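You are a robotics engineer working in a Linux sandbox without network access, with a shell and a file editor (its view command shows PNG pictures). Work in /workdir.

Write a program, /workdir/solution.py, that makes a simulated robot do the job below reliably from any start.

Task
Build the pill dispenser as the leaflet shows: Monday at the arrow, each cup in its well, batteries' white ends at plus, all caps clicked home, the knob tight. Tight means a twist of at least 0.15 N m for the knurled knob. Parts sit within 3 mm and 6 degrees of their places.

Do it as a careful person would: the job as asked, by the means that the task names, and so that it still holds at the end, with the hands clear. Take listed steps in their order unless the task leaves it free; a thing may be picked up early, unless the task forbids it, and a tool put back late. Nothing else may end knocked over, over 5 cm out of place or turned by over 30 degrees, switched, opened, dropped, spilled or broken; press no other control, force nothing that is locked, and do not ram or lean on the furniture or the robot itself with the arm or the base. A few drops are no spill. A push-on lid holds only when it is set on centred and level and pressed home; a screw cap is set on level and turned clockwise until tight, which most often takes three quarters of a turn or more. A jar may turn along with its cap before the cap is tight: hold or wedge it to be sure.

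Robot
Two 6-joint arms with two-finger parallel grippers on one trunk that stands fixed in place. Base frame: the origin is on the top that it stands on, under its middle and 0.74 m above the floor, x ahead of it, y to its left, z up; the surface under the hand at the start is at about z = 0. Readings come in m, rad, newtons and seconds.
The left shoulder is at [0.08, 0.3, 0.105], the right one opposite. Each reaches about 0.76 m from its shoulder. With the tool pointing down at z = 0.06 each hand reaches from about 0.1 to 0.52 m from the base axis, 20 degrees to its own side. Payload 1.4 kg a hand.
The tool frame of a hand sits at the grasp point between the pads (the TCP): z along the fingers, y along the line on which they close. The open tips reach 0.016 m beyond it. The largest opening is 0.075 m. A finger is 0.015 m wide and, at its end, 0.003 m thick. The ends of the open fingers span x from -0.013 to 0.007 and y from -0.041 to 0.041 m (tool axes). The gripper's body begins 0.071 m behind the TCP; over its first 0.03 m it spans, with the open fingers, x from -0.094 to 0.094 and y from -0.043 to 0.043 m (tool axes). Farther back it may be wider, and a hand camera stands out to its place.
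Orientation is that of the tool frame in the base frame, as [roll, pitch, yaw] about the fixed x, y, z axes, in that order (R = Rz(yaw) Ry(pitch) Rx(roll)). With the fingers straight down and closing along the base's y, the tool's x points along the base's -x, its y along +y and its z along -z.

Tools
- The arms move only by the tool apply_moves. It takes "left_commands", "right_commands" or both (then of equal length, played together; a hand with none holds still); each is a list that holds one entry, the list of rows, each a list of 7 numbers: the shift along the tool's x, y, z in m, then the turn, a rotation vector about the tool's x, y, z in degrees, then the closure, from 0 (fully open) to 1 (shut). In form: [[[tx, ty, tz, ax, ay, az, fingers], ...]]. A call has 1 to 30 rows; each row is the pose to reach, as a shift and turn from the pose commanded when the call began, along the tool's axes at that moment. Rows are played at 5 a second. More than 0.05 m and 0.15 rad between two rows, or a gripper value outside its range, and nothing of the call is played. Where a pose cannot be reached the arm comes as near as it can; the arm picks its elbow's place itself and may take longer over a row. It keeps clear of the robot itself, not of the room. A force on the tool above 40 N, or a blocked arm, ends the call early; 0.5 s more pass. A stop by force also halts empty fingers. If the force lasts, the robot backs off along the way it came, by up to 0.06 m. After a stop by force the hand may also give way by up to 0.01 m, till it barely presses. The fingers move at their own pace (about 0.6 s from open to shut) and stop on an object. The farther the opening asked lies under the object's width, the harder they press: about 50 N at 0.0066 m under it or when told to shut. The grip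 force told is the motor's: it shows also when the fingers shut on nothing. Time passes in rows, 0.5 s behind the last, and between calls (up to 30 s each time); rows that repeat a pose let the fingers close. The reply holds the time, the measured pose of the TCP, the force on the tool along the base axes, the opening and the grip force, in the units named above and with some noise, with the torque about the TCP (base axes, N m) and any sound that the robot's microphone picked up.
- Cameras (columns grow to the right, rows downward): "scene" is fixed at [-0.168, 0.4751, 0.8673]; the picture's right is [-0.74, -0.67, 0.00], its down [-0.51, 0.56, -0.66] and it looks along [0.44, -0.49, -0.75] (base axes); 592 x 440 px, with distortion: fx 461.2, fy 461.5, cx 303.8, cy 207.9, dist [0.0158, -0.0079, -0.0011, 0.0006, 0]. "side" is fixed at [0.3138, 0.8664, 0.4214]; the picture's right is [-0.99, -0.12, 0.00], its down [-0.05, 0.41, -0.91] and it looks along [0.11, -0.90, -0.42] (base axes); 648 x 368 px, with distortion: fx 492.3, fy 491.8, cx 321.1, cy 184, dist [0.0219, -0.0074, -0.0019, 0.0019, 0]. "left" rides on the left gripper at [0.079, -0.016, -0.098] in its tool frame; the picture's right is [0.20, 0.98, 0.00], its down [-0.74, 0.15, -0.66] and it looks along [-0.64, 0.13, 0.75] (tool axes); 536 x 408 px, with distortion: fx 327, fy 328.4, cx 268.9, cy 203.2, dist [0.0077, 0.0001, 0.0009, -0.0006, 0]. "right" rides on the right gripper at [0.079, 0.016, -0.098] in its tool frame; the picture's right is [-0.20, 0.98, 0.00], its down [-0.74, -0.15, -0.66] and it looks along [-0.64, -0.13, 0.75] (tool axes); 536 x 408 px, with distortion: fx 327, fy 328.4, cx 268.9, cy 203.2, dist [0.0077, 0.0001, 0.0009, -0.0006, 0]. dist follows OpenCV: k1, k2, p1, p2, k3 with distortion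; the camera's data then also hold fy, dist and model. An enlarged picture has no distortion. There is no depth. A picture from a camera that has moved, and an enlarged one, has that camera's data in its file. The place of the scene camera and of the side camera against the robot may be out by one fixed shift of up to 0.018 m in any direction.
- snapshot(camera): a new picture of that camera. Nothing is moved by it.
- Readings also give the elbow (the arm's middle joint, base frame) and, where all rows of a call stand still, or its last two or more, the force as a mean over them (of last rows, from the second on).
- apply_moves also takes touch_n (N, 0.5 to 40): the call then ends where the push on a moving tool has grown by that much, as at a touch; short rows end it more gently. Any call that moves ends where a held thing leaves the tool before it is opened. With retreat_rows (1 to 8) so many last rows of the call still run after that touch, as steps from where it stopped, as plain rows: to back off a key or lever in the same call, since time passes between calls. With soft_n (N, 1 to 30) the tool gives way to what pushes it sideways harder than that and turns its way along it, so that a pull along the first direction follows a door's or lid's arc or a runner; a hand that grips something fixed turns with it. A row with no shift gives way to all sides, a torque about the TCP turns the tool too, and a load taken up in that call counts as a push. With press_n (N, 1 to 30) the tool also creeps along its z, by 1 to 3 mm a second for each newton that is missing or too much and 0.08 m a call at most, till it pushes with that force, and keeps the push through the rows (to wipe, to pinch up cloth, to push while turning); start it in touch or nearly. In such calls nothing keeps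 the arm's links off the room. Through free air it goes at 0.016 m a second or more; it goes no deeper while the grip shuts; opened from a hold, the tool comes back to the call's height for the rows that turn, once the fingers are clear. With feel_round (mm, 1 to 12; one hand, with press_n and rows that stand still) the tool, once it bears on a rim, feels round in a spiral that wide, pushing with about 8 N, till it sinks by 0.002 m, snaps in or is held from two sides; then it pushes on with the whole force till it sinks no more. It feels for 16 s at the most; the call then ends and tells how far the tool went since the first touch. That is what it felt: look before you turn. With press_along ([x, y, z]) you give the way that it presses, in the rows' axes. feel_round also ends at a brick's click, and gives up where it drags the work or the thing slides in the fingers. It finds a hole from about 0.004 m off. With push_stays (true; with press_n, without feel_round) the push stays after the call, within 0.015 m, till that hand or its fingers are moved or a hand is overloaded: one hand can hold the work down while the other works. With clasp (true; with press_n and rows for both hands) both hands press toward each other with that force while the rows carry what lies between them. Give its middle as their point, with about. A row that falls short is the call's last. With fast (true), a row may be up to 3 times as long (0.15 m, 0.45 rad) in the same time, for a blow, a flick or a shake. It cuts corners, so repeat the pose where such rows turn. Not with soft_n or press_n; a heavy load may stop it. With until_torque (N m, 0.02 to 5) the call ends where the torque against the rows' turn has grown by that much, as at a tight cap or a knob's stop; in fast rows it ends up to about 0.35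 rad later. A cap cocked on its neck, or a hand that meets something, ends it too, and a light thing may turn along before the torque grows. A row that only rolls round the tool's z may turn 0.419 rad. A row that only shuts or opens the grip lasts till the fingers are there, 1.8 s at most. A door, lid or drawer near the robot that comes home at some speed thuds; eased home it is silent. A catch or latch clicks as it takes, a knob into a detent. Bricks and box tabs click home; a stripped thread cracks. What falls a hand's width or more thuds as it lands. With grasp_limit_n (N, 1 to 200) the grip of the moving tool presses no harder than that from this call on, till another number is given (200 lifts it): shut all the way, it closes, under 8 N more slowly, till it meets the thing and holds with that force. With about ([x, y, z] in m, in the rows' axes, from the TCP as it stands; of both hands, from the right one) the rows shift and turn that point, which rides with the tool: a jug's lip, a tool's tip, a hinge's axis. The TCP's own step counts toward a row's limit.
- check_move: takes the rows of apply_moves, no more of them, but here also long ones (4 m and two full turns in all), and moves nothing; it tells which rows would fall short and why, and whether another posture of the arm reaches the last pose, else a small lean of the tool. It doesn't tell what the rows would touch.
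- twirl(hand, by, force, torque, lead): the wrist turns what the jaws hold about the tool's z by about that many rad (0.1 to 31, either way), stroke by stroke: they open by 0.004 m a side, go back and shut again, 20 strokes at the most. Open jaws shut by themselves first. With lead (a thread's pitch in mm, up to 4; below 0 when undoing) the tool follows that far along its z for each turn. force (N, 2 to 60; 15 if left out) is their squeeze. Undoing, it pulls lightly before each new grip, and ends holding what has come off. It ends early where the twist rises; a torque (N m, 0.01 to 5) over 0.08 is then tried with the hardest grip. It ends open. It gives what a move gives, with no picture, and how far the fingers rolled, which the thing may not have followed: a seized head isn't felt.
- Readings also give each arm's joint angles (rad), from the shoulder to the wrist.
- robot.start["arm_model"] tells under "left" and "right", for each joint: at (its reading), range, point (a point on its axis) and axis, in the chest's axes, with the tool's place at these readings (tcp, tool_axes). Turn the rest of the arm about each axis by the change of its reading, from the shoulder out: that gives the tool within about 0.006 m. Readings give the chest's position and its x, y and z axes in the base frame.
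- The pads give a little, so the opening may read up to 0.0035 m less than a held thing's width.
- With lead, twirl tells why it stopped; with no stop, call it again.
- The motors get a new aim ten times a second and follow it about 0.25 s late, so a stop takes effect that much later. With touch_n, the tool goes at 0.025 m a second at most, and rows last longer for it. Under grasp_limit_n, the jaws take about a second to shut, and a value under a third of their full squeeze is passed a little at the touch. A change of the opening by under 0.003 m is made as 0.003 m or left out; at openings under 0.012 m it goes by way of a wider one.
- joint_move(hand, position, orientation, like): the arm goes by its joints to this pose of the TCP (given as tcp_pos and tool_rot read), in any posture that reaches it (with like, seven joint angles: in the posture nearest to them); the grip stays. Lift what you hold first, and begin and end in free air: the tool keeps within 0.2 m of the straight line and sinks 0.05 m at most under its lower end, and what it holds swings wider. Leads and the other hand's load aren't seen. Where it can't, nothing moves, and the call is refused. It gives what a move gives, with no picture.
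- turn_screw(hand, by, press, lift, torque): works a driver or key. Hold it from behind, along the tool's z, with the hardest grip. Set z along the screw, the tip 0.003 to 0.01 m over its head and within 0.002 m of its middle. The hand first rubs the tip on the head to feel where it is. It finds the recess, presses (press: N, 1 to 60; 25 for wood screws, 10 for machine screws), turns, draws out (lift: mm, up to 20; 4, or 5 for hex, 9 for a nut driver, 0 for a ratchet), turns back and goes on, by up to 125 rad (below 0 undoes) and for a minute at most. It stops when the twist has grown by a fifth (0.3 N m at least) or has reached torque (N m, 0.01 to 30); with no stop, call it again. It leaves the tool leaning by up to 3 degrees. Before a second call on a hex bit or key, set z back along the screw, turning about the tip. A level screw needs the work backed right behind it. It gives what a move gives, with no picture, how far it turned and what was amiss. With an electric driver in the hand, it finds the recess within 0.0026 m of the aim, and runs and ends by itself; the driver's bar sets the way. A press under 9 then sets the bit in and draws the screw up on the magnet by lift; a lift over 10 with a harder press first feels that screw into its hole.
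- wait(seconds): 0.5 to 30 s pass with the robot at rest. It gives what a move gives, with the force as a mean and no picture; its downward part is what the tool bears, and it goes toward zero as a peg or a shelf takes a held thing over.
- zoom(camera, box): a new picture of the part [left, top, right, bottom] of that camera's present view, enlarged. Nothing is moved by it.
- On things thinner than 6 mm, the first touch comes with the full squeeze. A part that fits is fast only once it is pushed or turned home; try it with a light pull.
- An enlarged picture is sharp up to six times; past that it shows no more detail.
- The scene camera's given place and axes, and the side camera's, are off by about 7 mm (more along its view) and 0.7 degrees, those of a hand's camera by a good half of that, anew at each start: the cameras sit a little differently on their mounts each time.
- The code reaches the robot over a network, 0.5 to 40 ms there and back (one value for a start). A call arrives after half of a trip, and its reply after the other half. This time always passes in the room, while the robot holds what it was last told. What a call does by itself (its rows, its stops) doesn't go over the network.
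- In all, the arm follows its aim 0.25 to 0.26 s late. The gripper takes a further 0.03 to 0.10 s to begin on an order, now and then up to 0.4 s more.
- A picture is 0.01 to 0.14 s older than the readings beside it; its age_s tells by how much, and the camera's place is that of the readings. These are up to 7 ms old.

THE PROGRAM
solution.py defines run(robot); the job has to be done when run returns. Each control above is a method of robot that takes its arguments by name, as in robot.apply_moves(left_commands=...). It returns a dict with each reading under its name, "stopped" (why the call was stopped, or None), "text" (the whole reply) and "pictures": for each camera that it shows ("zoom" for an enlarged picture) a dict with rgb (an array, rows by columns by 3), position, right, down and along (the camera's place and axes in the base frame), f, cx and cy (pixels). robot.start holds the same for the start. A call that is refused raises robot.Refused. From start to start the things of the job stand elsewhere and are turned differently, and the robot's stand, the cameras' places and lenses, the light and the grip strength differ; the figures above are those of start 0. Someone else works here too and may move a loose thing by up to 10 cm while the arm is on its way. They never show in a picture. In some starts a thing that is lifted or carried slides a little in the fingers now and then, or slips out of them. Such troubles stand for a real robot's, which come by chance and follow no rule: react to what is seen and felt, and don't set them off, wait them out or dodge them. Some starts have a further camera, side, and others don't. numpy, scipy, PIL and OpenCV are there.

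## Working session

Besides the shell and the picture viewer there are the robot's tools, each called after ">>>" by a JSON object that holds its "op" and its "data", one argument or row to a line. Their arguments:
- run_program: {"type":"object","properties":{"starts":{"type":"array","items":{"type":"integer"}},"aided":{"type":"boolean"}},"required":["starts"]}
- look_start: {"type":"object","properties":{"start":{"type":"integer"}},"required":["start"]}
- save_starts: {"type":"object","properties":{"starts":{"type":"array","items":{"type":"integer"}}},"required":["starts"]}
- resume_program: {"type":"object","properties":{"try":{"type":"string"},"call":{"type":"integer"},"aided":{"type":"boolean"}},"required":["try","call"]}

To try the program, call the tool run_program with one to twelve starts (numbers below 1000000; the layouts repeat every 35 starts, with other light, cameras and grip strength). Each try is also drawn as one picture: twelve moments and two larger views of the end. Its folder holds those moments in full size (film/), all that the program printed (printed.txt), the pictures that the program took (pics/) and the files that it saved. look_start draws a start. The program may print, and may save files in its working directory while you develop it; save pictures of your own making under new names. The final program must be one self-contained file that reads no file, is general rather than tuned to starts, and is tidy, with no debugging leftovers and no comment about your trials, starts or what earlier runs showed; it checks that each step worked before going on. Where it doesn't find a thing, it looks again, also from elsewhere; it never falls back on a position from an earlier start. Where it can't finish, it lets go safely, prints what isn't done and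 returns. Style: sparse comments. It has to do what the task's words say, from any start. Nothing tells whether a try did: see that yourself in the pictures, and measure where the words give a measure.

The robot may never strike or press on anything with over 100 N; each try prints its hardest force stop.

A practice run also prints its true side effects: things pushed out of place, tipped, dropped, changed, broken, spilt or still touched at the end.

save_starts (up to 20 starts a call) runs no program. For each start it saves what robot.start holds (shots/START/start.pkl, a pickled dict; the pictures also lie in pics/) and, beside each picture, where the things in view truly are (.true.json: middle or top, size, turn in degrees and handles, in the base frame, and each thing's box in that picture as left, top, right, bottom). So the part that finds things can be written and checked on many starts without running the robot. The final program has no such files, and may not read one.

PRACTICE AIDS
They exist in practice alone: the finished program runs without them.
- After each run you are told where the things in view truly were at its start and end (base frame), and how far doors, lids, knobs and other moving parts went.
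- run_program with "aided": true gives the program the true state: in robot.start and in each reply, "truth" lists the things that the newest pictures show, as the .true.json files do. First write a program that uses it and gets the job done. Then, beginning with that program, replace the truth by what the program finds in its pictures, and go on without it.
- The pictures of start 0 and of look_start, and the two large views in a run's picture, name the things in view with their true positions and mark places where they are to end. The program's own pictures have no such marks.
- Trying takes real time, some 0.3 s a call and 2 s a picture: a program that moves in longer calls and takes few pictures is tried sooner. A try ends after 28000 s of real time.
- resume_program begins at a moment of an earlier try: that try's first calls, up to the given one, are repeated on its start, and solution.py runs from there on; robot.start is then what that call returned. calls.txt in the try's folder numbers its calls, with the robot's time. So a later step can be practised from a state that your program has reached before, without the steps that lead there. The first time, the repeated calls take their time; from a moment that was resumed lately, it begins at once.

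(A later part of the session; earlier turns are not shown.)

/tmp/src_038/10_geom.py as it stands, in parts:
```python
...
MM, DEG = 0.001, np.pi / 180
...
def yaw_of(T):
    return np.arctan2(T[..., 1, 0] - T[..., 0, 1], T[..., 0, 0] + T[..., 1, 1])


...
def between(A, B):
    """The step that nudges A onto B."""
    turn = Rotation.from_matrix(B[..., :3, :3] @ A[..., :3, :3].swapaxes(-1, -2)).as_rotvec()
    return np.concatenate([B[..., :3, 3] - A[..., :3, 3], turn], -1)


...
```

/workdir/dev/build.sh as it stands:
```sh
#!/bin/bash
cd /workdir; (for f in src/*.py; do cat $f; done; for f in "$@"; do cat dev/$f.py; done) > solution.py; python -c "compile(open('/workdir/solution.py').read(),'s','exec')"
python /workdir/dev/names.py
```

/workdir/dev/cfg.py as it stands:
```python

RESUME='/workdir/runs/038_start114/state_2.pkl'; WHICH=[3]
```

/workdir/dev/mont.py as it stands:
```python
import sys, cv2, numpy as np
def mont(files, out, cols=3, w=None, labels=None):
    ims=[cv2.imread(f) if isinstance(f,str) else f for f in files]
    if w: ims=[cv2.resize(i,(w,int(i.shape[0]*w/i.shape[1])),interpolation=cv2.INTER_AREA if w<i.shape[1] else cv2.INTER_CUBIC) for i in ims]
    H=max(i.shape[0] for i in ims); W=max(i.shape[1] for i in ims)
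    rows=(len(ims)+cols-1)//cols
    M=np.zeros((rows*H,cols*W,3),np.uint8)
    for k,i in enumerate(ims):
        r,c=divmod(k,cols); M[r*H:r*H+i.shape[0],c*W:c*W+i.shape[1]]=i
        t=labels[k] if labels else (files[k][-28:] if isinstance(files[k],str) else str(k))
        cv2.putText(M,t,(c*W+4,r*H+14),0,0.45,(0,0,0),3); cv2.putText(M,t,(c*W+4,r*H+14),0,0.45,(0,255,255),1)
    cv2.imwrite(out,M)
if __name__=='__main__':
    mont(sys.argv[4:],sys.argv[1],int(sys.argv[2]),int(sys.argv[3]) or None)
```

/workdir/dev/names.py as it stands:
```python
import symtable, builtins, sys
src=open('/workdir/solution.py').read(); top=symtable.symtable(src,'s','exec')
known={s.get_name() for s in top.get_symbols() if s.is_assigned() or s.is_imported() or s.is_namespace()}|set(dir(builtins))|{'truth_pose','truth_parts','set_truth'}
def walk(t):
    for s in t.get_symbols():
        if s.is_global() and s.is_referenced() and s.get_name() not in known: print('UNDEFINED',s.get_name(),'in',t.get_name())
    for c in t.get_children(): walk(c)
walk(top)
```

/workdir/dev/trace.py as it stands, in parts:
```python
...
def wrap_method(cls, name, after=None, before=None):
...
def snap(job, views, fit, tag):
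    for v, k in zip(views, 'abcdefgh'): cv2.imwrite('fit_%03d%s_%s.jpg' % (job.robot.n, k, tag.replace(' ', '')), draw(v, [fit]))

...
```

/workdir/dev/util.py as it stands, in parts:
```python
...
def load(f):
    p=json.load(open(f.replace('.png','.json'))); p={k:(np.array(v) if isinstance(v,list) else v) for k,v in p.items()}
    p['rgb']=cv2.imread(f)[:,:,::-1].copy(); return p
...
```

```bash
cd /workdir; show(){ n=$(grep -n "^!!.*call $2\$" runs/042_start$1/log.txt | head -1 | cut -d: -f1); echo "=========== $1"; sed -n "$((n-$3)),$((n+$4))p" runs/042_start$1/log.txt | cut -c1-190; }; show 170 1257 22 24; show 165 813 14 8; show 171 825 12 8; show 165 1591 8 8; show 173 53 26 3
```

```text
=========== 170
  1223 grip 0.86 n 123 [  0.1  -0.0  -0.0 |  0.0  0.0  -0.0] gap 24.4
  1223 grip loose 0.86 n 121 [  0.7   0.1  -0.8 | -0.1  0.6  -0.9] gap 24.4
  1223 refit base 0.53 n 622 [ -1.4   1.6   0.3 | -0.0  0.1  -0.1]
    seen rel [  0.9  -4.5  33.9 |  0.1  0.5  -0.5] 
  1229 lower True to 17.5 [ -0.1   0.3  18.1 |  0.1  0.0   0.0] [5.3 0.6 1.2]
  1231 grip 0.83 n 147 [  0.0   0.0  -0.1 | -0.0  0.0   0.0] gap 24.4
  1231 grip loose 0.84 n 147 [  0.6   0.1  -0.8 | -0.4  0.7  -1.1] gap 24.4
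  1231 refit base 0.53 n 497 [  0.2   0.4   0.4 | -0.1  0.1  -0.0]
    seen rel [ -0.4   0.4  17.7 |  0.1  0.0   0.0] 
  1239 lower False to 2.5 [  0.3  -0.2  12.7 | -0.0 -0.3   0.1] [ 2.2 -0.5  1.4]
  1245 lower True to 17.5 [ -0.6  -0.8  17.7 |  0.0  0.1  -0.2] [1.1 0.5 0.2]
  1247 grip 0.31 n 146 [ -0.3   0.0  -0.1 |  0.1  0.1   0.0] gap 23.5
  1247 grip loose 0.91 n 153 [  3.4   0.3  -1.8 | -6.3 -21.4  -2.8] gap 23.5
  1247 refit base 0.51 n 465 [  1.2  -1.5  -0.4 |  0.1  0.1  -0.1]
    seen rel [ -5.0   2.7  18.7 |  1.7 -22.2   1.2] 
   [1248 check_move] right hand would fall short: row 4 (row 4: joint 4 at its end (1 is at the shoulder); short by 0.002 m and 0.052 rad; no clear posture reaches the last pose from here; i
   [1250 check_move] right hand would fall short: row 2 (row 2: joint 4 at its end (1 is at the shoulder); short by 0.002 m and 0.052 rad; no clear posture reaches the last pose from here; i
   [1252 check_move] right hand would fall short: row 1 (row 1: joint 4 at its end (1 is at the shoulder); short by 0.004 m and 0.052 rad; no clear posture reaches the last pose from here; i
  1253 lower False to 2.5 [ -0.4  -0.3  16.7 |  1.8 -3.4   0.2] [-3.6 -1.6 -0.7]
   [1254 check_move] right hand would fall short: row 1 (row 1: joint 4 at its end (1 is at the shoulder); short by 0.01 m and 0.052 rad; no clear posture reaches the last pose from here; it
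   [1256 check_move] right hand would fall short: row 1 (row 1: joint 4 at its end (1 is at the shoulder); short by 0.002 m and 0.052 rad; no clear posture reaches the last pose from here; i
  1257 lower False to 17.5 [ -0.3  -0.3  16.7 |  1.8 -3.4   0.2] [-3.6 -1.7 -1.4]
!! Trouble('something is in the way') persist>fit_in>set_in>insert>insert>approach call 1257
## washer right tilt 12 shunned 1 final True call 1262 t 716 real 1790 cpu 99
!! NoWay('out of reach') persist>fit_in>set_in>insert>insert>above call 1262
## washer right tilt 12 shunned 2 final True call 1263 t 716 real 1791 cpu 99
!! NoWay('out of reach') persist>fit_in>set_in>insert>insert>above call 1263
  1267 grip 0.79 n 172 [  0.1   0.0  -0.2 | -0.1 -0.5  -0.0] gap 23.5
  1267 grip loose 0.81 n 172 [ -0.2  -0.0   0.2 | -0.5 -1.6  -0.2] gap 23.5
  1277 lower True to 10.0 [ -0.3   0.1   9.6 |  0.1  0.4   0.0] [ 1.2 -0.1  1.6]
  1283 lower False to -12.5 [  0.6   0.9   6.0 | -0.1 -0.4   0.2] [-4.   0.7  3.4]
  put down at [ 0.37 -0.35] call 1288
## washer right tilt 12 shunned 3 final True call 1290 t 730 real 1823 cpu 100
  1294 refit washer 0.88 n 182 [  0.1  -0.3  -2.5 | -0.0  0.1   0.0]
  1306 lower True to 7.5 [ -0.6   0.8   6.1 |  0.1  0.5  -0.0] [ 2.  -0.3 -0.5]
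  1307 refit washer 0.86 n 256 [  1.3  -0.4   0.9 | -0.2  0.1   0.0]
  1309 lower True to 1.5 [  1.1  -0.2   3.1 | -0.1 -0.2  -0.0] [-2.2  0.3  1.9]
  1319 refit washer 0.88 n 198 [  0.5   0.1   0.4 |  0.2  0.5   0.0]
  took: gap 23.0 grip vs plan [  1.3   0.2   2.7 |  0.0  0.7   0.2]
  1326 grip 0.86 n 154 [  0.1   0.0  -0.0 | -0.1  0.0   0.0] gap 23.0
  1326 grip loose 0.88 n 154 [  1.3   0.2  -1.8 | -0.5  1.0   0.6] gap 23.0
  1326 refit base 0.56 n 551 [ -0.4   0.1  -0.5 | -0.1 -0.0   0.1]
    seen rel [ -0.1  -1.5  28.2 |  0.4  0.8   0.1] 
  1332 lower True to 17.5 [ -0.5  -0.5  17.1 | -0.1 -0.1   0.1] [3.7 0.4 1.6]
  1334 grip 0.87 n 168 [ -0.0  -0.0  -0.0 | -0.0  0.0   0.0] gap 23.0
  1334 grip loose 0.86 n 169 [  1.0   0.2  -1.5 | -0.2  0.8   0.5] gap 23.0
  1334 refit base 0.57 n 501 [  0.2   0.5   0.8 | -0.1 -0.1   0.2]
=========== 165
  767 lower True to 20.0 [  0.0   0.4  20.5 | -0.2  0.0  -0.2] [-0.3  0.1  2.4]
  768 refit Tuesday cup 0.63 n 211 [  0.1   1.4  -0.1 | -0.3  0.1   0.0]
  776 lower True to 1.5 [ -0.0  -0.7   0.9 | -0.0 -0.0   0.2] [-0.8  0.4  1. ]
  784 refit Tuesday cup 0.44 n 143 [ -0.3   0.7   0.1 | -0.2  0.1   0.0]
  took: gap 29.1 grip vs plan [  0.2   0.2   0.1 |  0.4 -0.2  -0.1]
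  791 grip 0.72 n 82 [  0.1  -0.0  -0.2 |  0.1 -0.2  -0.0] gap 29.1
  791 grip loose 0.73 n 83 [  0.3   0.0  -0.6 |  0.1 -0.3  -0.0] gap 29.1
  791 refit cup wheel 0.78 n 906 [ -0.7   0.2   0.0 | -0.0  0.2   0.4]
    seen rel [ -1.6  -1.8  81.4 | -1.0 -0.5  -0.7] 
  803 lower True to 13.0 [  0.8   0.3  13.1 |  0.2 -0.3   0.1] [3.  4.2 0.2]
  805 grip 0.50 n 104 [  0.1  -0.0  -0.2 |  0.1 -0.1  -0.0] gap 29.1
  805 grip loose 0.51 n 105 [  0.4   0.0  -0.7 |  0.1  0.0  -0.0] gap 29.1
  805 refit cup wheel 0.73 n 793 [  1.3   0.3   1.3 |  0.1  0.1  -0.2]
    seen rel [ -0.2  -0.3  12.0 | -0.4 -0.0   0.1] 
!! Trouble("the hand doesn't get to its place") persist>fit_in>set_in>insert>insert>centre call 813
## Tuesday cup right tilt 20 shunned 1 final True call 818 t 538 real 1347 cpu 108
  823 grip 0.70 n 85 [  0.0  -0.0  -0.0 |  0.1 -0.0  -0.0] gap 29.1
  823 grip loose 0.70 n 87 [  0.1  -0.0  -0.1 |  0.0 -0.0  -0.0] gap 29.1
  823 refit cup wheel 0.79 n 853 [ -0.6  -1.1   0.2 | -0.1  0.1   0.1]
    seen rel [  1.7  -1.3  76.7 | -0.3 -0.4   0.2] 
  833 lower True to 13.0 [ -1.0  -1.0  11.5 | -0.3  0.3   0.2] [-4.3 -4.8 -2.4]
  835 grip 0.52 n 104 [  0.1   0.0  -0.1 |  0.1  0.0  -0.0] gap 29.1
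  835 grip loose 0.52 n 108 [  0.3   0.0  -0.4 |  0.1  0.2  -0.0] gap 29.1
=========== 171
  796 refit Monday cup 0.51 n 142 [ -0.1  -0.3   0.3 | -0.0  0.0  -0.0]
  took: gap 29.0 grip vs plan [  0.5  -0.3   0.7 | -0.1  0.0  -0.2]
  catch up right 0.10 [ -2.0  -0.3   3.6 |  0.1 -0.2   0.0]
  803 grip 0.61 n 88 [ -0.0  -0.0   0.0 |  0.0 -0.0  -0.0] gap 29.0
  803 grip loose 0.61 n 88 [ -0.1  -0.0   0.1 |  0.0 -0.1  -0.0] gap 29.0
  803 refit cup wheel 0.76 n 826 [ -2.1   1.2  -0.1 | -0.0  0.2   0.1]
    seen rel [ -1.1  -3.4  81.7 | -0.4 -0.6  -0.7] 
  815 lower True to 13.0 [  0.4   0.1  13.0 |  0.2  0.1   0.0] [3.6 4.5 0.9]
  817 grip 0.55 n 107 [  0.1   0.0  -0.1 |  0.0  0.0  -0.0] gap 29.0
  817 grip loose 0.55 n 107 [  0.2   0.0  -0.3 |  0.0  0.2  -0.0] gap 29.0
  817 refit cup wheel 0.69 n 739 [  1.8  -1.4   0.9 |  0.2 -0.1  -0.4]
    seen rel [ -0.5   2.0  12.2 |  0.2  0.4   0.4] 
!! Trouble("the hand doesn't get to its place") persist>fit_in>set_in>insert>insert>centre call 825
## Monday cup right tilt 12 shunned 1 final True call 830 t 570 real 1401 cpu 99
  835 grip 0.58 n 87 [  0.0  -0.0   0.0 |  0.0  0.0  -0.0] gap 29.0
  835 grip loose 0.59 n 87 [  0.0  -0.0   0.1 |  0.0  0.0  -0.0] gap 29.0
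  835 refit cup wheel 0.79 n 753 [ -2.1   1.4   0.1 |  0.1  0.2   0.5]
    seen rel [  1.5  -4.6  74.3 | -0.7  0.1  -1.1] 
  845 lower True to 13.0 [  0.3   0.0  14.8 |  0.0 -0.0   0.1] [0.6 0.4 1.6]
  847 grip 0.48 n 106 [  0.1   0.0  -0.1 |  0.0  0.0  -0.0] gap 29.0
  847 grip loose 0.43 n 110 [  2.7   0.0  -2.5 |  0.1  2.3  -0.1] gap 29.0
=========== 165
  1585 refit washer 0.80 n 173 [ -1.7   0.9   0.8 |  0.1 -0.0  -0.0]
  stays True
  done 
== state 13 call 1585 t 934
## knob left tilt 12 shunned 0 final True call 1587 t 934 real 2371 cpu 138
  catch up left 0.10 [ -1.0  -0.8   4.3 |  0.1 -0.3  -0.0]
  1591 refit knob 0.75 n 113 [ 18.3   0.3  -1.9 |  0.0 -0.0  -0.0]
  bore False
!! NoWay('out of reach') persist>fit_in>set_in>fetch>grasp>approach>lower>glide>follow>follow call 1591
## knob left tilt 20 shunned 1 final True call 1593 t 937 real 2379 cpu 138
  catch up left 0.10 [ -2.8  -0.8  -3.0 | -0.2  0.7  -0.0]
  1597 refit knob 0.71 n 122 [  0.5  -1.3  -2.0 |  0.0  0.0  -0.0]
  bore False
  1605 lower True to 17.7 [  0.3  -0.9  16.7 | -0.2 -0.0  -0.1] [-5.9 -0.8 -1.9]
  1606 refit knob 0.67 n 177 [ -0.2   0.9  -1.3 |  0.1  0.2   0.0]
  bore False
  1612 lower True to 1.5 [ -0.5  -0.1   1.6 | -0.1 -0.0  -0.3] [-2.2 -1.5  0.9]
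=========== 173sed: invalid option -- '1'
Usage: sed [OPTION]... {script-only-if-no-other-script} [input-file]...

  -n, --quiet, --silent
                 suppress automatic printing of pattern space
      --debug
                 annotate program execution
  -e script, --expression=script
                 add the script to the commands to be executed
  -f script-file, --file=script-file
                 add the contents of script-file to the commands to be executed
  --follow-symlinks
                 follow symlinks when processing in place
  -i[SUFFIX], --in-place[=SUFFIX]
                 edit files in place (makes backup if SUFFIX supplied)
  -l N, --line-length=N
                 specify the desired line-wrap length for the 'l' command
  --posix
                 disable all GNU extensions.
  -E, -r, --regexp-extended
                 use extended regular expressions in the script
                 (for portability use POSIX -E).
  -s, --separate
                 consider files as separate rather than as a single,
                 continuous long stream.
      --sandbox
                 operate in sandbox mode (disable e/r/w commands).
  -u, --unbuffered
                 load minimal amounts of data from the input files and flush
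                 the output buffers more often
  -z, --null-data
                 separate lines by NUL characters
      --help     display this help and exit
      --version  output version information and exit

If no -e, --expression, -f, or --file option is given, then the first
non-option argument is taken as the sed script to interpret.  All
remaining arguments are names of input files; if no input files are
specified, then the standard input is read.

GNU sed home page: <https://www.gnu.org/software/sed/>.
General help using GNU software: <https://www.gnu.org/gethelp/>.
```

```bash
cd /workdir; head -40 runs/042_start173/log.txt | cut -c1-170; python dev/mont.py v/a.jpg 4 400 $(ls runs/042_start173/pics/0[0-9][0-9]_zoom.png | head -20)
```

```text
  catch up left 0.70 [ -2.0   2.0  -0.7 | -0.2 -0.1  -0.1]
  catch up right 0.70 [ -2.0  -1.1  -1.0 |  0.0  0.0  -0.5]
  catch up left 0.45 [ -0.6  -4.0  -2.0 |  0.4  0.1   0.1]
  found base [ 0.42 -0.28] call 13
  catch up left 0.30 [  3.6   0.6   1.2 | -0.1 -0.2   0.1]
  catch up left 0.19 [  1.3   0.7  -2.5 |  0.4  0.3   0.1]
  catch up left 0.12 [ -2.1  -1.6   3.2 | -0.2 -0.2  -0.2]
  catch up left 0.10 [  3.8   3.1   2.5 | -0.2 -0.2   0.3]
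  catch up left 0.10 [  1.6  -1.0  -5.9 |  0.3  0.4  -0.3]
!! Trouble('the base is not seen well enough') persist>survey>calibrate call 53
  catch up right 0.45 [ -2.3   1.9   1.4 |  0.0 -0.1   0.5]
  found base [ 0.41 -0.28] call 64
  catch up right 0.30 [  1.0  -0.8  -1.0 | -0.1 -0.0  -0.0]
  catch up left 0.10 [  1.5  -0.0   5.5 | -0.5 -0.3   0.0]
  catch up right 0.19 [ -0.4   1.0   0.0 |  0.1  0.0   0.2]
  catch up right 0.12 [ -1.1   0.7  -1.0 | -0.1  0.2   0.2]
  catch up right 0.10 [  2.7  -1.3   3.3 | -0.4 -0.0   0.0]
  catch up left 0.10 [ -3.0   0.2   3.3 | -0.0 -0.1  -0.4]
bench [ 522.42 -265.1 ] -0.6488093835184691 1
   base [ 0.41 -0.27]
   battery [0.11 0.06]
   battery [ 0.18 -0.26]
   alarm lens [0.18 0.16]
   battery hatch [ 0.16 -0.11]
   cup wheel [ 0.38 -0.06]
   Wednesday cup [ 0.02 -0.46]
   Tuesday cup [ 0.14 -0.33]
   Monday cup [ 0.21 -0.52]
   Sunday cup [ 0.32 -0.41]
   Saturday cup [ 0.18 -0.6 ]
   Friday cup [ 0.3  -0.55]
   Thursday cup [ 0.28 -0.47]
   cover [ 0.49 -0.63]
   washer [ 0.45 -0.42]
   knob [0.41 0.11]
   window lid [0.5  0.16]
== state survey call 229 t 300
## battery right tilt 0 shunned 0 final True call 235 t 310 real 660 cpu 88
  239 refit battery 0.72 n 121 [  2.5  -1.9   5.8 | -0.0 -0.0   0.3]
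  249 lower True to 16.2 [  0.2  -0.0  16.2 | -0.2 -0.2   0.0] [-0.1 -1.   1.2]
```

View /workdir/v/a.jpg

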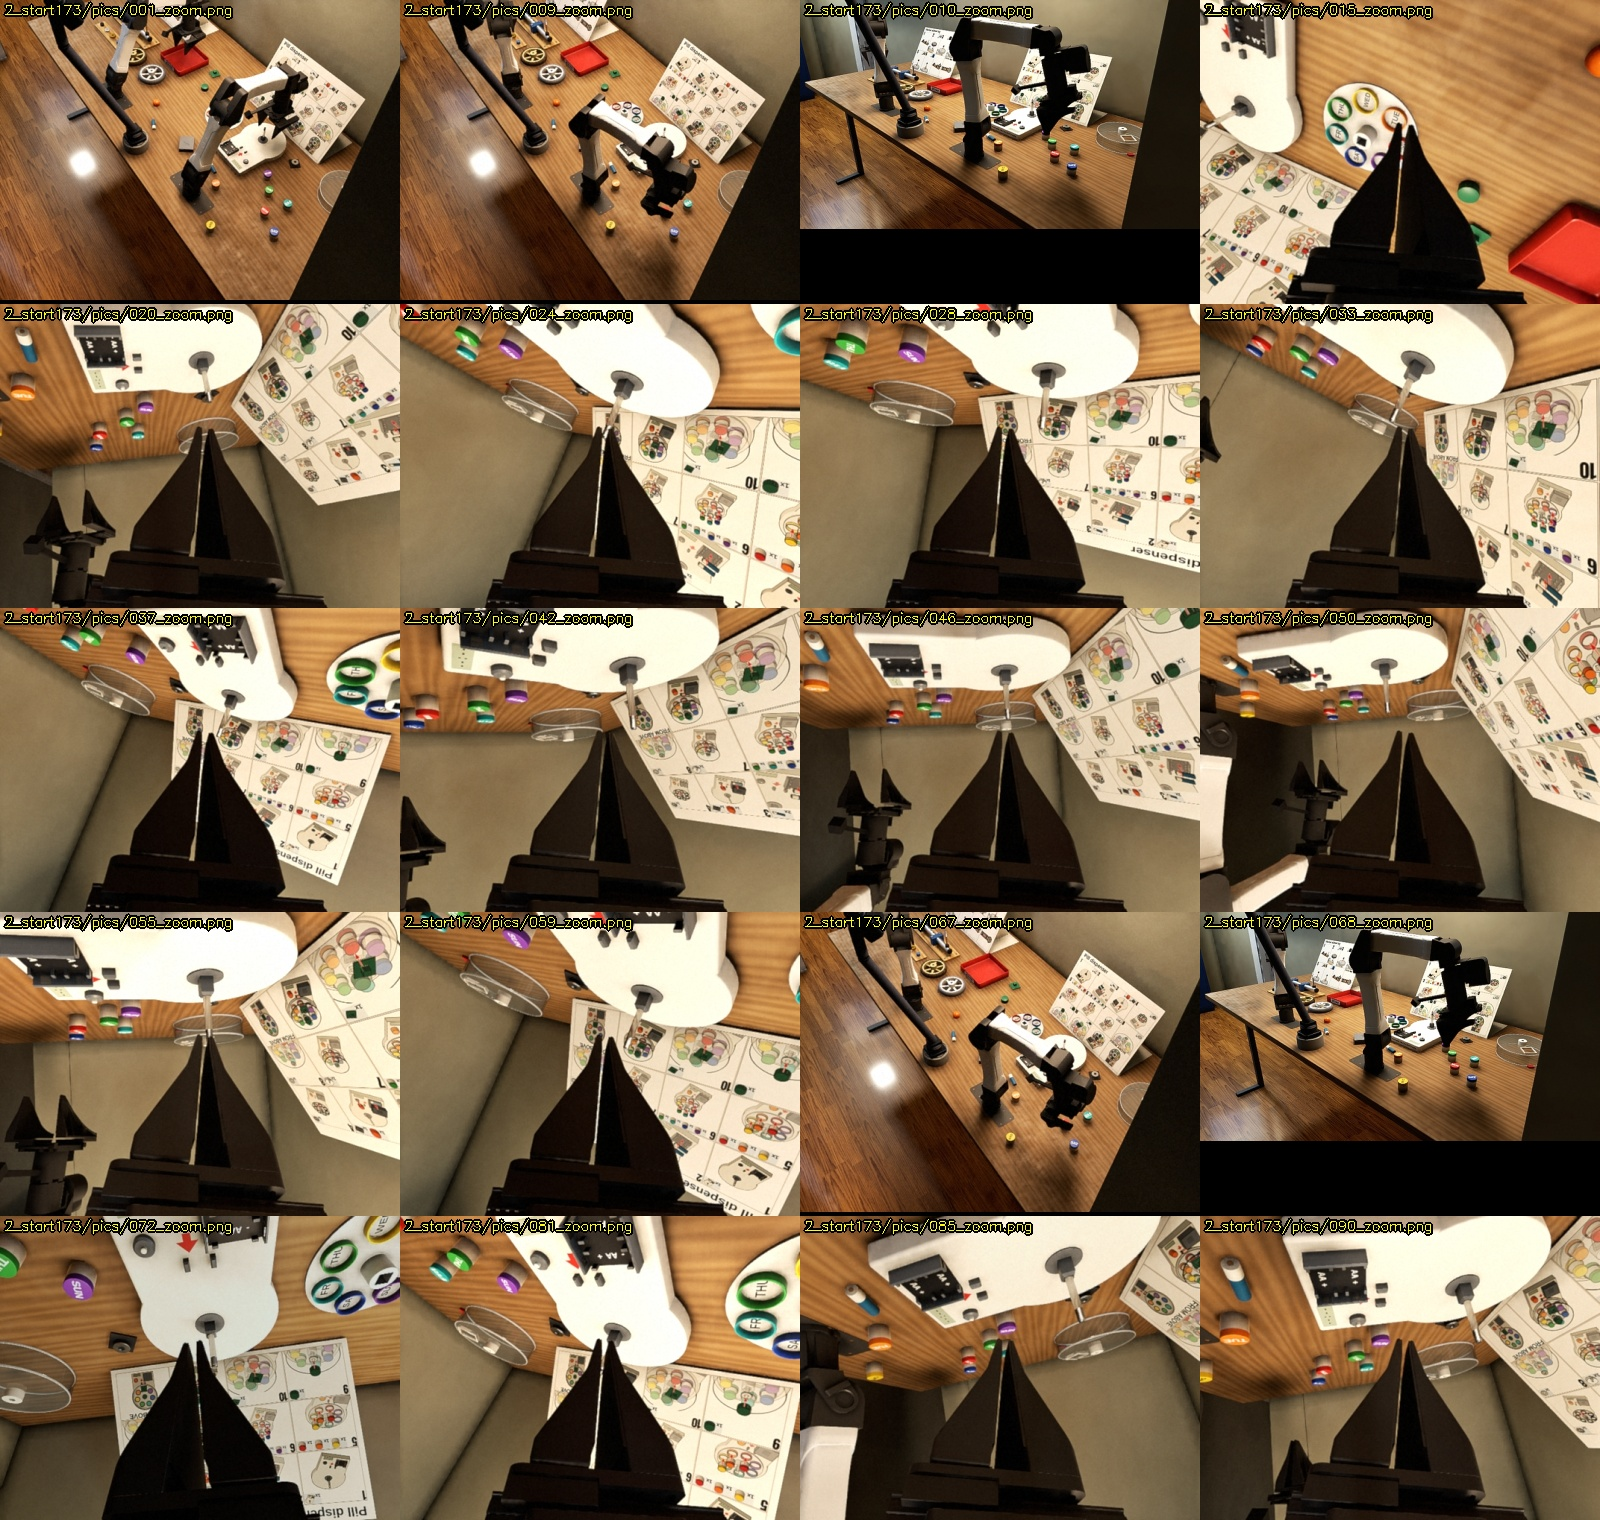

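```bash
cd /workdir; export OMP_NUM_THREADS=1; cat > /tmp/b.py <<'EOF'
exec(open('/workdir/dev/lib.py').read())
rows=[]
for d in sorted(glob.glob('/workdir/runs/04[12]_*')+glob.glob('/workdir/runs/038_*')):
    st=pickle.load(open(d+'/state_survey.pkl','rb')); T=st['parts'][0][0]; s=int(d.rsplit('start')[1])
    who=np.array([x[0] for x in st['sightings']])
    rows.append((round(T[1,3],2),s%35,s,round(T[0,3],2),round(yaw_of(T)/DEG),st['n'],(who==0).sum(),(who==1).sum(),round(st['bench'][1,3],2)))
for r in sorted(rows): print(*r)
EOF
python /tmp/b.py
```

```text
-0.39 11 151 0.4 0 103 6 6 -0.36
-0.37 3 143 0.3 179 132 6 6 -0.36
-0.28 15 120 0.34 -2 97 6 6 -0.31
-0.27 33 173 0.41 -1 229 6 6 -0.27
-0.2 21 161 0.38 -2 87 6 6 -0.16
-0.18 14 154 0.4 0 77 6 6 -0.16
-0.18 17 122 0.4 0 148 6 6 -0.16
-0.18 24 164 0.4 -1 90 6 6 -0.17
-0.18 30 170 0.4 0 85 6 6 -0.16
-0.14 5 110 0.35 6 77 6 6 -0.22
-0.14 26 166 0.35 0 184 6 6 -0.1
-0.13 18 123 0.35 0 83 6 6 -0.11
-0.09 23 163 0.41 2 94 6 6 -0.06
-0.08 0 105 0.4 0 103 6 6 -0.06
-0.08 9 114 0.4 0 105 6 6 -0.06
-0.08 9 149 0.4 0 112 6 6 -0.06
-0.08 13 118 0.4 0 134 6 6 -0.06
-0.08 22 162 0.4 -1 104 6 6 -0.06
-0.08 29 169 0.34 179 189 6 6 -0.06
-0.07 6 111 0.4 -2 204 6 6 -0.04
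-0.02 20 125 0.41 -2 172 6 6 -0.01
0.01 10 150 0.41 -2 85 6 6 0.1
0.01 31 171 0.4 -8 125 6 6 0.03
0.02 27 167 0.39 0 106 6 6 0.04
0.02 32 172 0.4 0 81 6 6 0.05
0.03 16 156 0.41 -3 146 5 6 0.04
0.09 34 174 0.41 -4 92 6 6 0.09
0.11 1 106 0.39 4 107 6 6 0.14
0.11 2 142 0.4 1 91 6 6 0.14
0.11 28 168 0.4 -1 95 6 6 0.14
0.12 4 109 0.4 1 126 6 6 0.14
0.12 7 112 0.4 1 118 6 6 0.14
0.12 8 148 0.4 0 160 6 6 0.2
0.12 12 152 0.4 0 93 6 6 0.15
0.12 19 159 0.4 0 116 6 6 0.14
0.12 25 165 0.4 0 85 6 6 0.14
```

```bash
cd /workdir; cat >> dev/trace.py <<'EOF'
def t_reloc(job, fit, arm, view, part, reach):
    log('  %d relocate %s %s %.2f n %d' % (job.robot.n, arm.hand, part.name, fit.score, fit.count), fmt(between(part.pose, fit.T)), 'gap %.0f' % (arm.gap / MM), 'mount', fmt(between(arm.nominal_mount, arm.finger_mount))); snap(job, [view], fit, 'reloc')
wrap_method(Watcher, 'relocate', t_reloc)
wrap_method(Watcher, 'note', lambda job, r, *a: log('    noted', r, 'marks', len(job.marks)))
EOF
echo "WHICH = []" > dev/cfg.py; dev/build.sh truthmap hooks trace x9 cfg
```

```text
(no output)
```

>>> {"op": "run_program", "data": {
  "starts": [173,68,46,38]
}}

```text
start 173: the program ran to its end; ended at 168 s after 134 calls; force stops 0; side effects: none; picture: runs/044_start173/film.png
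truly, at the start (base frame, m): dispenser base middle [0.373, -0.272, 0.05], turned -91.0 degrees; monday dose cup middle [0.214, -0.523, 0.016], turned -80.0 degrees; tuesday dose cup middle [0.142, -0.336, 0.016], turned 167.0 degrees; wednesday dose cup middle [0.029, -0.463, 0.016], turned 33.0 degrees; thursday dose cup middle [0.281, -0.466, 0.016], turned -65.0 degrees; friday dose cup middle [0.299, -0.545, 0.016], turned 177.0 degrees; saturday dose cup middle [0.189, -0.601, 0.016], turned -52.0 degrees; sunday dose cup middle [0.324, -0.409, 0.016], turned -20.0 degrees; cup wheel middle [0.38, -0.064, 0.015], turned -179.0 degrees; dispenser cover middle [0.488, -0.629, 0.029], turned -46.0 degrees; cover washer middle [0.453, -0.418, 0.013], turned -121.0 degrees; dispenser battery middle [0.181, -0.26, 0.007], turned 78.0 degrees; dispenser battery middle [0.108, 0.052, 0.007], turned -116.0 degrees; battery hatch middle [0.162, -0.113, 0.011], turned -127.0 degrees; alarm lens middle [0.179, 0.152, 0.012], turned -64.0 degrees; window lid middle [0.498, 0.169, 0.012], turned -100.0 degrees
truly, at the end (base frame, m): dispenser base middle [0.345, -0.285, 0.05], turned -91.0 degrees; monday dose cup middle [0.214, -0.523, 0.016], turned -80.0 degrees; tuesday dose cup middle [0.142, -0.336, 0.016], turned 167.0 degrees; wednesday dose cup middle [0.029, -0.463, 0.016], turned 33.0 degrees; thursday dose cup middle [0.281, -0.466, 0.016], turned -65.0 degrees; friday dose cup middle [0.299, -0.545, 0.016], turned 177.0 degrees; saturday dose cup middle [0.189, -0.601, 0.016], turned -52.0 degrees; sunday dose cup middle [0.324, -0.409, 0.016], turned -20.0 degrees; cup wheel middle [0.38, -0.064, 0.015], turned -179.0 degrees; dispenser cover middle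 [0.488, -0.629, 0.029], turned -46.0 degrees; cover washer middle [0.453, -0.418, 0.013], turned -121.0 degrees; dispenser battery middle [0.181, -0.26, 0.007], turned 78.0 degrees; dispenser battery middle [0.108, 0.052, 0.007], turned -116.0 degrees; battery hatch middle [0.162, -0.113, 0.011], turned -127.0 degrees; alarm lens middle [0.179, 0.152, 0.012], turned -64.0 degrees; window lid middle [0.498, 0.169, 0.012], turned -100.0 degrees

start 68: the program ran to its end; ended at 256 s after 166 calls; force stops 0; side effects: none; picture: runs/044_start68/film.png
truly, at the start (base frame, m): dispenser base middle [0.373, -0.272, 0.05], turned -91.0 degrees; monday dose cup middle [0.214, -0.523, 0.016], turned -80.0 degrees; tuesday dose cup middle [0.142, -0.336, 0.016], turned 167.0 degrees; wednesday dose cup middle [0.029, -0.463, 0.016], turned 33.0 degrees; thursday dose cup middle [0.281, -0.466, 0.016], turned -65.0 degrees; friday dose cup middle [0.299, -0.545, 0.016], turned 177.0 degrees; saturday dose cup middle [0.189, -0.601, 0.016], turned -52.0 degrees; sunday dose cup middle [0.324, -0.409, 0.016], turned -20.0 degrees; cup wheel middle [0.38, -0.064, 0.015], turned -179.0 degrees; dispenser cover middle [0.488, -0.629, 0.029], turned -46.0 degrees; cover washer middle [0.453, -0.418, 0.013], turned -121.0 degrees; dispenser battery middle [0.181, -0.26, 0.007], turned 78.0 degrees; dispenser battery middle [0.108, 0.052, 0.007], turned -116.0 degrees; battery hatch middle [0.162, -0.113, 0.011], turned -127.0 degrees; alarm lens middle [0.179, 0.152, 0.012], turned -64.0 degrees; window lid middle [0.498, 0.169, 0.012], turned -100.0 degrees
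truly, at the end (base frame, m): dispenser base middle [0.373, -0.272, 0.05], turned -91.0 degrees; monday dose cup middle [0.214, -0.523, 0.016], turned -80.0 degrees; tuesday dose cup middle [0.142, -0.336, 0.016], turned 167.0 degrees; wednesday dose cup middle [0.029, -0.463, 0.016], turned 33.0 degrees; thursday dose cup middle [0.281, -0.466, 0.016], turned -65.0 degrees; friday dose cup middle [0.299, -0.545, 0.016], turned 177.0 degrees; saturday dose cup middle [0.189, -0.601, 0.016], turned -52.0 degrees; sunday dose cup middle [0.324, -0.409, 0.016], turned -20.0 degrees; cup wheel middle [0.38, -0.064, 0.015], turned -179.0 degrees; dispenser cover middle [0.488, -0.629, 0.029], turned -46.0 degrees; cover washer middle [0.453, -0.418, 0.013], turned -121.0 degrees; dispenser battery middle [0.181, -0.26, 0.007], turned 78.0 degrees; dispenser battery middle [0.108, 0.052, 0.007], turned -116.0 degrees; alarm lens middle [0.179, 0.152, 0.012], turned -64.0 degrees; window lid middle [0.498, 0.169, 0.012], turned -100.0 degrees; knurled knob middle [0.405, 0.115, 0.01], turned -84.0 degrees

start 46: the program ran to its end; ended at 152 s after 95 calls; force stops 0; side effects: none; picture: runs/044_start46/film.png
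truly, at the start (base frame, m): dispenser base middle [0.36, -0.386, 0.05], turned -90.0 degrees; monday dose cup middle [0.305, -0.627, 0.016], turned -55.0 degrees; tuesday dose cup middle [0.129, -0.434, 0.016], turned 179.0 degrees; wednesday dose cup middle [0.26, -0.7, 0.016], turned 7.0 degrees; thursday dose cup middle [0.377, -0.539, 0.016], turned -105.0 degrees; friday dose cup middle [0.089, -0.553, 0.016], turned 2.0 degrees; saturday dose cup middle [0.36, -0.708, 0.016], turned 177.0 degrees; sunday dose cup middle [0.361, -0.6, 0.016], turned -74.0 degrees; cup wheel middle [0.39, -0.145, 0.015], turned -32.0 degrees; dispenser cover middle [0.516, -0.699, 0.029], turned 100.0 degrees; cover washer middle [0.452, -0.526, 0.013], turned -89.0 degrees; dispenser battery middle [0.147, -0.305, 0.007], turned -45.0 degrees; dispenser battery middle [0.174, -0.418, 0.007], turned -90.0 degrees; battery hatch middle [0.069, -0.135, 0.011], turned 117.0 degrees; alarm lens middle [0.517, 0.042, 0.012], turned 155.0 degrees; window lid middle [0.271, 0.085, 0.012], turned -65.0 degrees
truly, at the end (base frame, m): dispenser base middle [0.36, -0.386, 0.05], turned -90.0 degrees; monday dose cup middle [0.305, -0.627, 0.016], turned -55.0 degrees; tuesday dose cup middle [0.129, -0.434, 0.016], turned 179.0 degrees; wednesday dose cup middle [0.26, -0.7, 0.016], turned 7.0 degrees; thursday dose cup middle [0.377, -0.539, 0.016], turned -105.0 degrees; friday dose cup middle [0.089, -0.553, 0.016], turned 2.0 degrees; saturday dose cup middle [0.36, -0.708, 0.016], turned 177.0 degrees; sunday dose cup middle [0.361, -0.6, 0.016], turned -74.0 degrees; cup wheel middle [0.39, -0.145, 0.015], turned -32.0 degrees; dispenser cover middle [0.516, -0.699, 0.029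], turned 100.0 degrees; cover washer middle [0.452, -0.526, 0.013], turned -89.0 degrees; dispenser battery middle [0.147, -0.305, 0.007], turned -45.0 degrees; dispenser battery middle [0.174, -0.418, 0.007], turned -90.0 degrees; battery hatch middle [0.069, -0.135, 0.011], turned 117.0 degrees; alarm lens middle [0.517, 0.042, 0.012], turned 155.0 degrees; window lid middle [0.271, 0.085, 0.012], turned -65.0 degrees

start 38: the program ran to its end; ended at 198 s after 128 calls; force stops 0; side effects: none; picture: runs/044_start38/film.png
truly, at the start (base frame, m): dispenser base middle [0.342, -0.369, 0.05], turned 89.0 degrees; monday dose cup middle [0.263, -0.61, 0.016], turned 76.0 degrees; tuesday dose cup middle [0.091, -0.458, 0.016], turned 46.0 degrees; wednesday dose cup middle [0.254, -0.714, 0.016], turned 46.0 degrees; thursday dose cup middle [0.362, -0.535, 0.016], turned -65.0 degrees; friday dose cup middle [0.1, -0.58, 0.016], turned -163.0 degrees; saturday dose cup middle [0.252, -0.785, 0.016], turned -138.0 degrees; sunday dose cup middle [0.26, -0.507, 0.016], turned -108.0 degrees; cup wheel middle [0.351, -0.154, 0.015], turned 93.0 degrees; dispenser cover middle [0.487, -0.748, 0.029], turned -93.0 degrees; cover washer middle [0.44, -0.544, 0.013], turned -103.0 degrees; dispenser battery middle [0.536, -0.047, 0.007], turned -150.0 degrees; dispenser battery middle [0.176, -0.013, 0.007], turned 104.0 degrees; battery hatch middle [0.067, -0.144, 0.011], turned -130.0 degrees; alarm lens middle [0.534, 0.027, 0.012], turned -67.0 degrees; window lid middle [0.267, 0.074, 0.012], turned 154.0 degrees
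truly, at the end (base frame, m): dispenser base middle [0.342, -0.369, 0.05], turned 89.0 degrees; monday dose cup middle [0.263, -0.61, 0.016], turned 76.0 degrees; tuesday dose cup middle [0.091, -0.458, 0.016], turned 46.0 degrees; wednesday dose cup middle [0.254, -0.714, 0.016], turned 46.0 degrees; thursday dose cup middle [0.362, -0.535, 0.016], turned -65.0 degrees; friday dose cup middle [0.1, -0.58, 0.016], turned -163.0 degrees; saturday dose cup middle [0.252, -0.785, 0.016], turned -138.0 degrees; sunday dose cup middle [0.26, -0.507, 0.016], turned -108.0 degrees; cup wheel middle [0.351, -0.154, 0.015], turned 93.0 degrees; dispenser cover middle [0.487, -0.748, 0.029], turned -93.0 degrees; cover washer middle [0.44, -0.544, 0.013], turned -103.0 degrees; dispenser battery middle [0.536, -0.047, 0.007], turned -150.0 degrees; dispenser battery middle [0.176, -0.013, 0.007], turned 104.0 degrees; battery hatch middle [0.067, -0.144, 0.011], turned -130.0 degrees; alarm lens middle [0.534, 0.027, 0.012], turned -67.0 degrees; window lid middle [0.267, 0.074, 0.012], turned 154.0 degrees
```

```bash
cd /workdir; for d in runs/044_*; do echo == $d; grep -E 'relocate|noted|!!|found' $d/log.txt | cut -c1-170 | awk '/noted/{printf " %s %s", $2,$4; next}{printf "\n%s",$0}'; echo; done
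```

```text
== runs/044_start173

  found base [ 0.42 -0.28] call 13
  17 relocate left base 0.28 n 155 [ -5.3 -19.3  -2.5 |  2.7 -1.2   4.5] gap 4 mount [  2.3  -1.7  -0.2 |  0.0  0.1   0.0]
  21 relocate left base 0.28 n 239 [-36.2 -17.7  10.4 | -1.2 -2.7  -2.6] gap 4 mount [  2.9  -1.8  -1.3 |  0.1  0.2   0.0]
  25 relocate left base 0.29 n 211 [-30.1 -16.5   7.0 |  2.5 -2.8  17.8] gap 4 mount [  3.5  -1.9  -2.4 |  0.1  0.3   0.0]
  29 relocate left base 0.16 n 223 [ -4.8  47.4   4.4 |  0.7  0.3  -0.6] gap 4 mount [  3.9  -2.1  -3.2 |  0.1  0.3   0.0]
  33 relocate left base 0.28 n 162 [-13.9 -27.9   0.9 |  2.3 -1.3   1.8] gap 4 mount [  4.2  -2.1  -3.8 |  0.1  0.3   0.0]
  37 relocate left base 0.20 n 192 [ 21.9  35.4   3.1 |  0.1  0.1   0.2] gap 4 mount [  4.2  -2.1  -3.8 |  0.1  0.3   0.0]
  41 relocate left base 0.18 n 191 [-17.5  20.6   2.4 |  2.1 -1.0   1.2] gap 4 mount [  4.2  -2.1  -3.8 |  0.1  0.3   0.0]
  45 relocate left base 0.17 n 197 [-34.8  39.7   5.2 |  2.0  3.8   8.1] gap 4 mount [  4.2  -2.1  -3.8 |  0.1  0.3   0.0]
  49 relocate left base 0.25 n 198 [-32.1 -14.2   8.3 |  3.9 -1.6   4.2] gap 4 mount [  4.2  -2.1  -3.8 |  0.1  0.3   0.0]
  53 relocate left base 0.19 n 189 [ 33.1  28.6  -1.0 |  0.6  1.1   1.5] gap 4 mount [  4.2  -2.1  -3.8 |  0.1  0.3   0.0]
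!! Trouble('the base is not seen well enough') persist>survey>calibrate call 53
  found base [ 0.38 -0.29] call 62
  70 relocate left base 0.85 n 268 [  2.8 -10.2  11.1 | -1.9 -1.1  -0.9] gap 4 mount [  4.2  -2.1  -3.8 |  0.1  0.3   0.0] True 1
  74 relocate left base 0.84 n 320 [ -1.6   0.5  -0.3 |  0.7 -0.1   0.2] gap 4 mount [  4.2  -2.1  -3.8 |  0.1  0.3   0.0] True 1
  78 relocate left base 0.86 n 314 [ -2.3  -1.2   1.0 |  0.2  0.0  -0.1] gap 4 mount [  4.2  -2.1  -3.8 |  0.1  0.3   0.0] True 1
  82 relocate left base 0.83 n 300 [ -0.2  -0.2  -0.7 |  0.3  0.3  -0.1] gap 4 mount [  4.2  -2.1  -3.8 |  0.1  0.3   0.0] True 1
  86 relocate left base 0.82 n 250 [  0.8   0.0  -0.2 | -0.4  0.2  -0.2] gap 4 mount [  4.2  -2.1  -3.8 |  0.1  0.3   0.0] True 1
  90 relocate left base 0.87 n 260 [  1.5   0.1  -0.1 | -0.3  0.1   0.0] gap 4 mount [  4.2  -2.1  -3.8 |  0.1  0.3   0.0] True 1
  97 relocate right base 0.88 n 383 [ -1.4   3.4  -2.4 | -0.5  0.6   1.6] gap 5 mount [  1.6   3.2   1.8 | -0.1  0.1  -0.1] True 1
  103 relocate right base 0.88 n 402 [ -3.2   2.5  -2.5 |  0.6  0.5   0.0] gap 5 mount [  1.9   3.0   1.3 | -0.3  0.1  -0.2] True 1
  107 relocate right base 0.88 n 272 [ -1.0  -1.1   0.1 |  0.1  0.5  -0.0] gap 5 mount [  2.0   2.8   1.0 | -0.4  0.2  -0.2] True 1
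  111 relocate right base 0.93 n 348 [  1.5   0.9   0.8 |  0.1 -0.4   0.2] gap 5 mount [  1.6   2.6   1.3 | -0.5  0.2  -0.2] True 1
  115 relocate right base 0.86 n 330 [ -1.0  -1.1   0.9 | -0.2  0.1  -0.0] gap 5 mount [  2.2   2.5   0.3 | -0.5  0.3  -0.3] True 1
  119 relocate right base 0.86 n 282 [ -1.2   0.6   0.4 |  0.1  0.4  -0.0] gap 5 mount [  2.2   2.5   0.3 | -0.5  0.3  -0.3] True 1
== runs/044_start38

  found base [ 0.28 -0.38] call 8
  12 relocate left base 0.82 n 207 [ 14.0  36.2 -17.7 |  2.4  3.9   1.8] gap 75 mount [  5.5  -2.1  -0.1 |  0.0  0.0   0.0] True 1
  16 relocate left base 0.73 n 233 [ -2.2  -3.8   3.1 | -0.2  0.3   0.1] gap 75 mount [  5.6  -2.2  -0.0 |  0.0  0.0  -0.0] True 1
  20 relocate left base 0.80 n 225 [  2.1   0.4   1.0 | -0.3 -0.1  -0.0] gap 75 mount [  5.7  -2.2  -0.0 |  0.0 -0.0  -0.0] True 1
  24 relocate left base 0.77 n 213 [ -0.1   1.0   0.5 |  0.1  0.2  -0.1] gap 75 mount [  5.7  -2.2   0.1 |  0.0 -0.0  -0.0] True 1
  28 relocate left base 0.80 n 284 [  0.7   0.1   0.7 | -0.0  0.1  -0.1] gap 75 mount [  5.7  -2.2   0.0 |  0.0 -0.0  -0.0] True 1
  32 relocate left base 0.73 n 171 [  1.3   0.8   1.5 | -0.1  0.0   0.0] gap 75 mount [  5.7  -2.2   0.0 |  0.0 -0.0  -0.0] True 1
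  39 relocate right base 0.85 n 354 [ -5.9 -15.8  -4.5 | -3.4 -2.9  -1.4] gap 75 mount [  2.0  -3.5   1.1 |  0.1  0.1   0.1] True 1
  43 relocate right base 0.89 n 346 [ -1.6   8.0  -1.3 |  1.7  0.0   0.1] gap 75 mount [  2.0  -3.4   1.2 |  0.1  0.1   0.1] True 1
  47 relocate right base 0.88 n 296 [  0.2  -0.4  -0.3 |  0.4 -0.3  -0.2] gap 75 mount [  1.9  -3.4   1.3 |  0.1  0.1   0.1] True 1
  51 relocate right base 0.87 n 298 [ -0.4   0.9   0.3 |  0.2  0.3   0.2] gap 75 mount [  1.9  -3.4   1.3 |  0.1  0.2   0.1] True 1
  55 relocate right base 0.84 n 357 [ -0.2   1.5  -0.2 |  0.6  0.2  -0.2] gap 75 mount [  1.9  -3.3   1.3 |  0.1  0.2   0.2] True 1
  59 relocate right base 0.83 n 400 [  0.2  -1.8  -0.0 | -0.3 -0.1  -0.3] gap 75 mount [  1.9  -3.3   1.3 |  0.1  0.2   0.2] True 1
== runs/044_start46

  found base [ 0.4  -0.41] call 8
  14 relocate left base 0.37 n 244 [  4.9 -30.7   1.9 | -1.6  1.2  -0.2] gap 75 mount [ -1.8   1.9   3.9 | -0.1 -0.1  -0.0]
  18 relocate left base 0.88 n 193 [ -3.8  13.9  16.0 | -2.4  1.0   0.9] gap 75 mount [ -1.7   1.8   4.0 | -0.2 -0.2  -0.0] True 1
  22 relocate left base 0.85 n 184 [ -0.1  -1.2   2.4 | -0.3  0.1  -0.1] gap 75 mount [ -1.6   1.7   4.1 | -0.2 -0.3  -0.1] True 1
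  26 relocate left base 0.82 n 246 [ -1.8  -1.8   1.6 | -0.2  0.2  -0.0] gap 75 mount [ -1.6   1.7   4.2 | -0.2 -0.3  -0.1] True 1
  30 relocate left base 0.81 n 211 [ -0.5   0.1   0.5 |  0.2  0.1   0.1] gap 75 mount [ -1.6   1.6   4.2 | -0.2 -0.3  -0.1] True 1
  34 relocate left base 0.87 n 246 [ -0.9   0.4   0.8 |  0.2  0.0  -0.0] gap 75 mount [ -1.6   1.6   4.2 | -0.2 -0.3  -0.1] True 1
  38 relocate left base 0.86 n 212 [  0.8   0.6  -0.5 | -0.0  0.2  -0.0] gap 75 mount [ -1.6   1.6   4.2 | -0.2 -0.3  -0.1] True 1
  45 relocate right base 0.90 n 318 [ -4.5   9.4  -4.6 |  2.1  1.2  -0.5] gap 75 mount [ -4.4   2.9  -1.6 | -0.2 -0.1   0.0] True 1
  50 relocate right base 0.89 n 324 [  0.1   2.1   0.1 |  0.3 -0.4   0.1] gap 75 mount [ -4.3   3.0  -1.6 | -0.3 -0.2   0.1] True 1
  54 relocate right base 0.91 n 294 [ -0.4  -2.3   0.1 |  0.0  0.2  -0.3] gap 75 mount [ -4.2   3.0  -1.6 | -0.3 -0.3   0.1] True 1
  58 relocate right base 0.91 n 340 [  0.7  -0.5   1.0 | -0.5 -0.3   0.1] gap 75 mount [ -4.2   3.0  -1.5 | -0.3 -0.3   0.2] True 1
  62 relocate right base 0.92 n 294 [  0.2   0.3  -0.2 | -0.2  0.1   0.1] gap 75 mount [ -4.1   3.0  -1.5 | -0.3 -0.3   0.1] True 1
  66 relocate right base 0.83 n 295 [ -0.3  -0.9  -0.5 | -0.1  0.2  -0.2] gap 75 mount [ -4.1   3.0  -1.5 | -0.3 -0.3   0.1] True 1
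== runs/044_start68

  found base [ 0.41 -0.29] call 14
  18 relocate left base 0.88 n 277 [ -0.1   8.3  16.7 | -1.7 -1.4   0.6] gap 5 mount [ -2.5  -2.9   1.6 |  0.2  0.0   0.1] True 1
  22 relocate left base 0.88 n 403 [  3.9   2.7  -2.0 |  0.5  0.4  -0.3] gap 5 mount [ -2.8  -2.6   2.0 |  0.4  0.0   0.1] True 1
  26 relocate left base 0.85 n 258 [  0.6   0.1  -1.8 |  0.2 -0.1  -0.4] gap 5 mount [ -3.3  -2.3   2.6 |  0.4  0.1   0.2] True 1
  30 relocate left base 0.87 n 273 [  0.3  -1.6   0.6 |  0.1 -0.3  -0.4] gap 5 mount [ -4.2  -1.9   3.8 |  0.5  0.2   0.3] True 1
  34 relocate left base 0.89 n 360 [  0.2  -0.7  -0.2 |  0.1  0.1   0.0] gap 5 mount [ -5.2  -1.5   5.2 |  0.6  0.2   0.3] True 1
  38 relocate left base 0.86 n 268 [  0.2   0.4   0.2 |  0.2  0.1   0.0] gap 5 mount [ -5.2  -1.5   5.2 |  0.6  0.2   0.3] True 1
  45 relocate right base 0.89 n 361 [ -3.1  -2.1  -3.3 | -0.6  0.6  -0.1] gap 75 mount [  1.3  -1.1  -0.7 | -0.0 -0.1   0.1] True 1
  49 relocate right base 0.89 n 366 [ -2.4   2.0  -4.5 |  0.7  1.1   0.2] gap 75 mount [  1.2  -1.1  -0.4 | -0.1 -0.1   0.2] True 1
  53 relocate right base 0.89 n 261 [  0.1  -1.9   0.1 | -0.1  0.2  -0.2] gap 75 mount [  1.3  -1.0  -0.4 | -0.1 -0.1   0.2] True 1
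  57 relocate right base 0.93 n 326 [  0.8   0.3   1.3 |  0.2 -0.3   0.1] gap 75 mount [  1.3  -0.9  -0.4 | -0.1 -0.1   0.2] True 1
  61 relocate right base 0.89 n 315 [ -0.5   0.2  -0.0 | -0.1 -0.0  -0.0] gap 75 mount [  1.4  -0.9  -0.4 | -0.1 -0.2   0.2] True 1
  65 relocate right base 0.87 n 288 [ -1.2   0.3   0.4 |  0.2  0.4  -0.0] gap 75 mount [  1.4  -0.9  -0.4 | -0.1 -0.2   0.2] True 1
```

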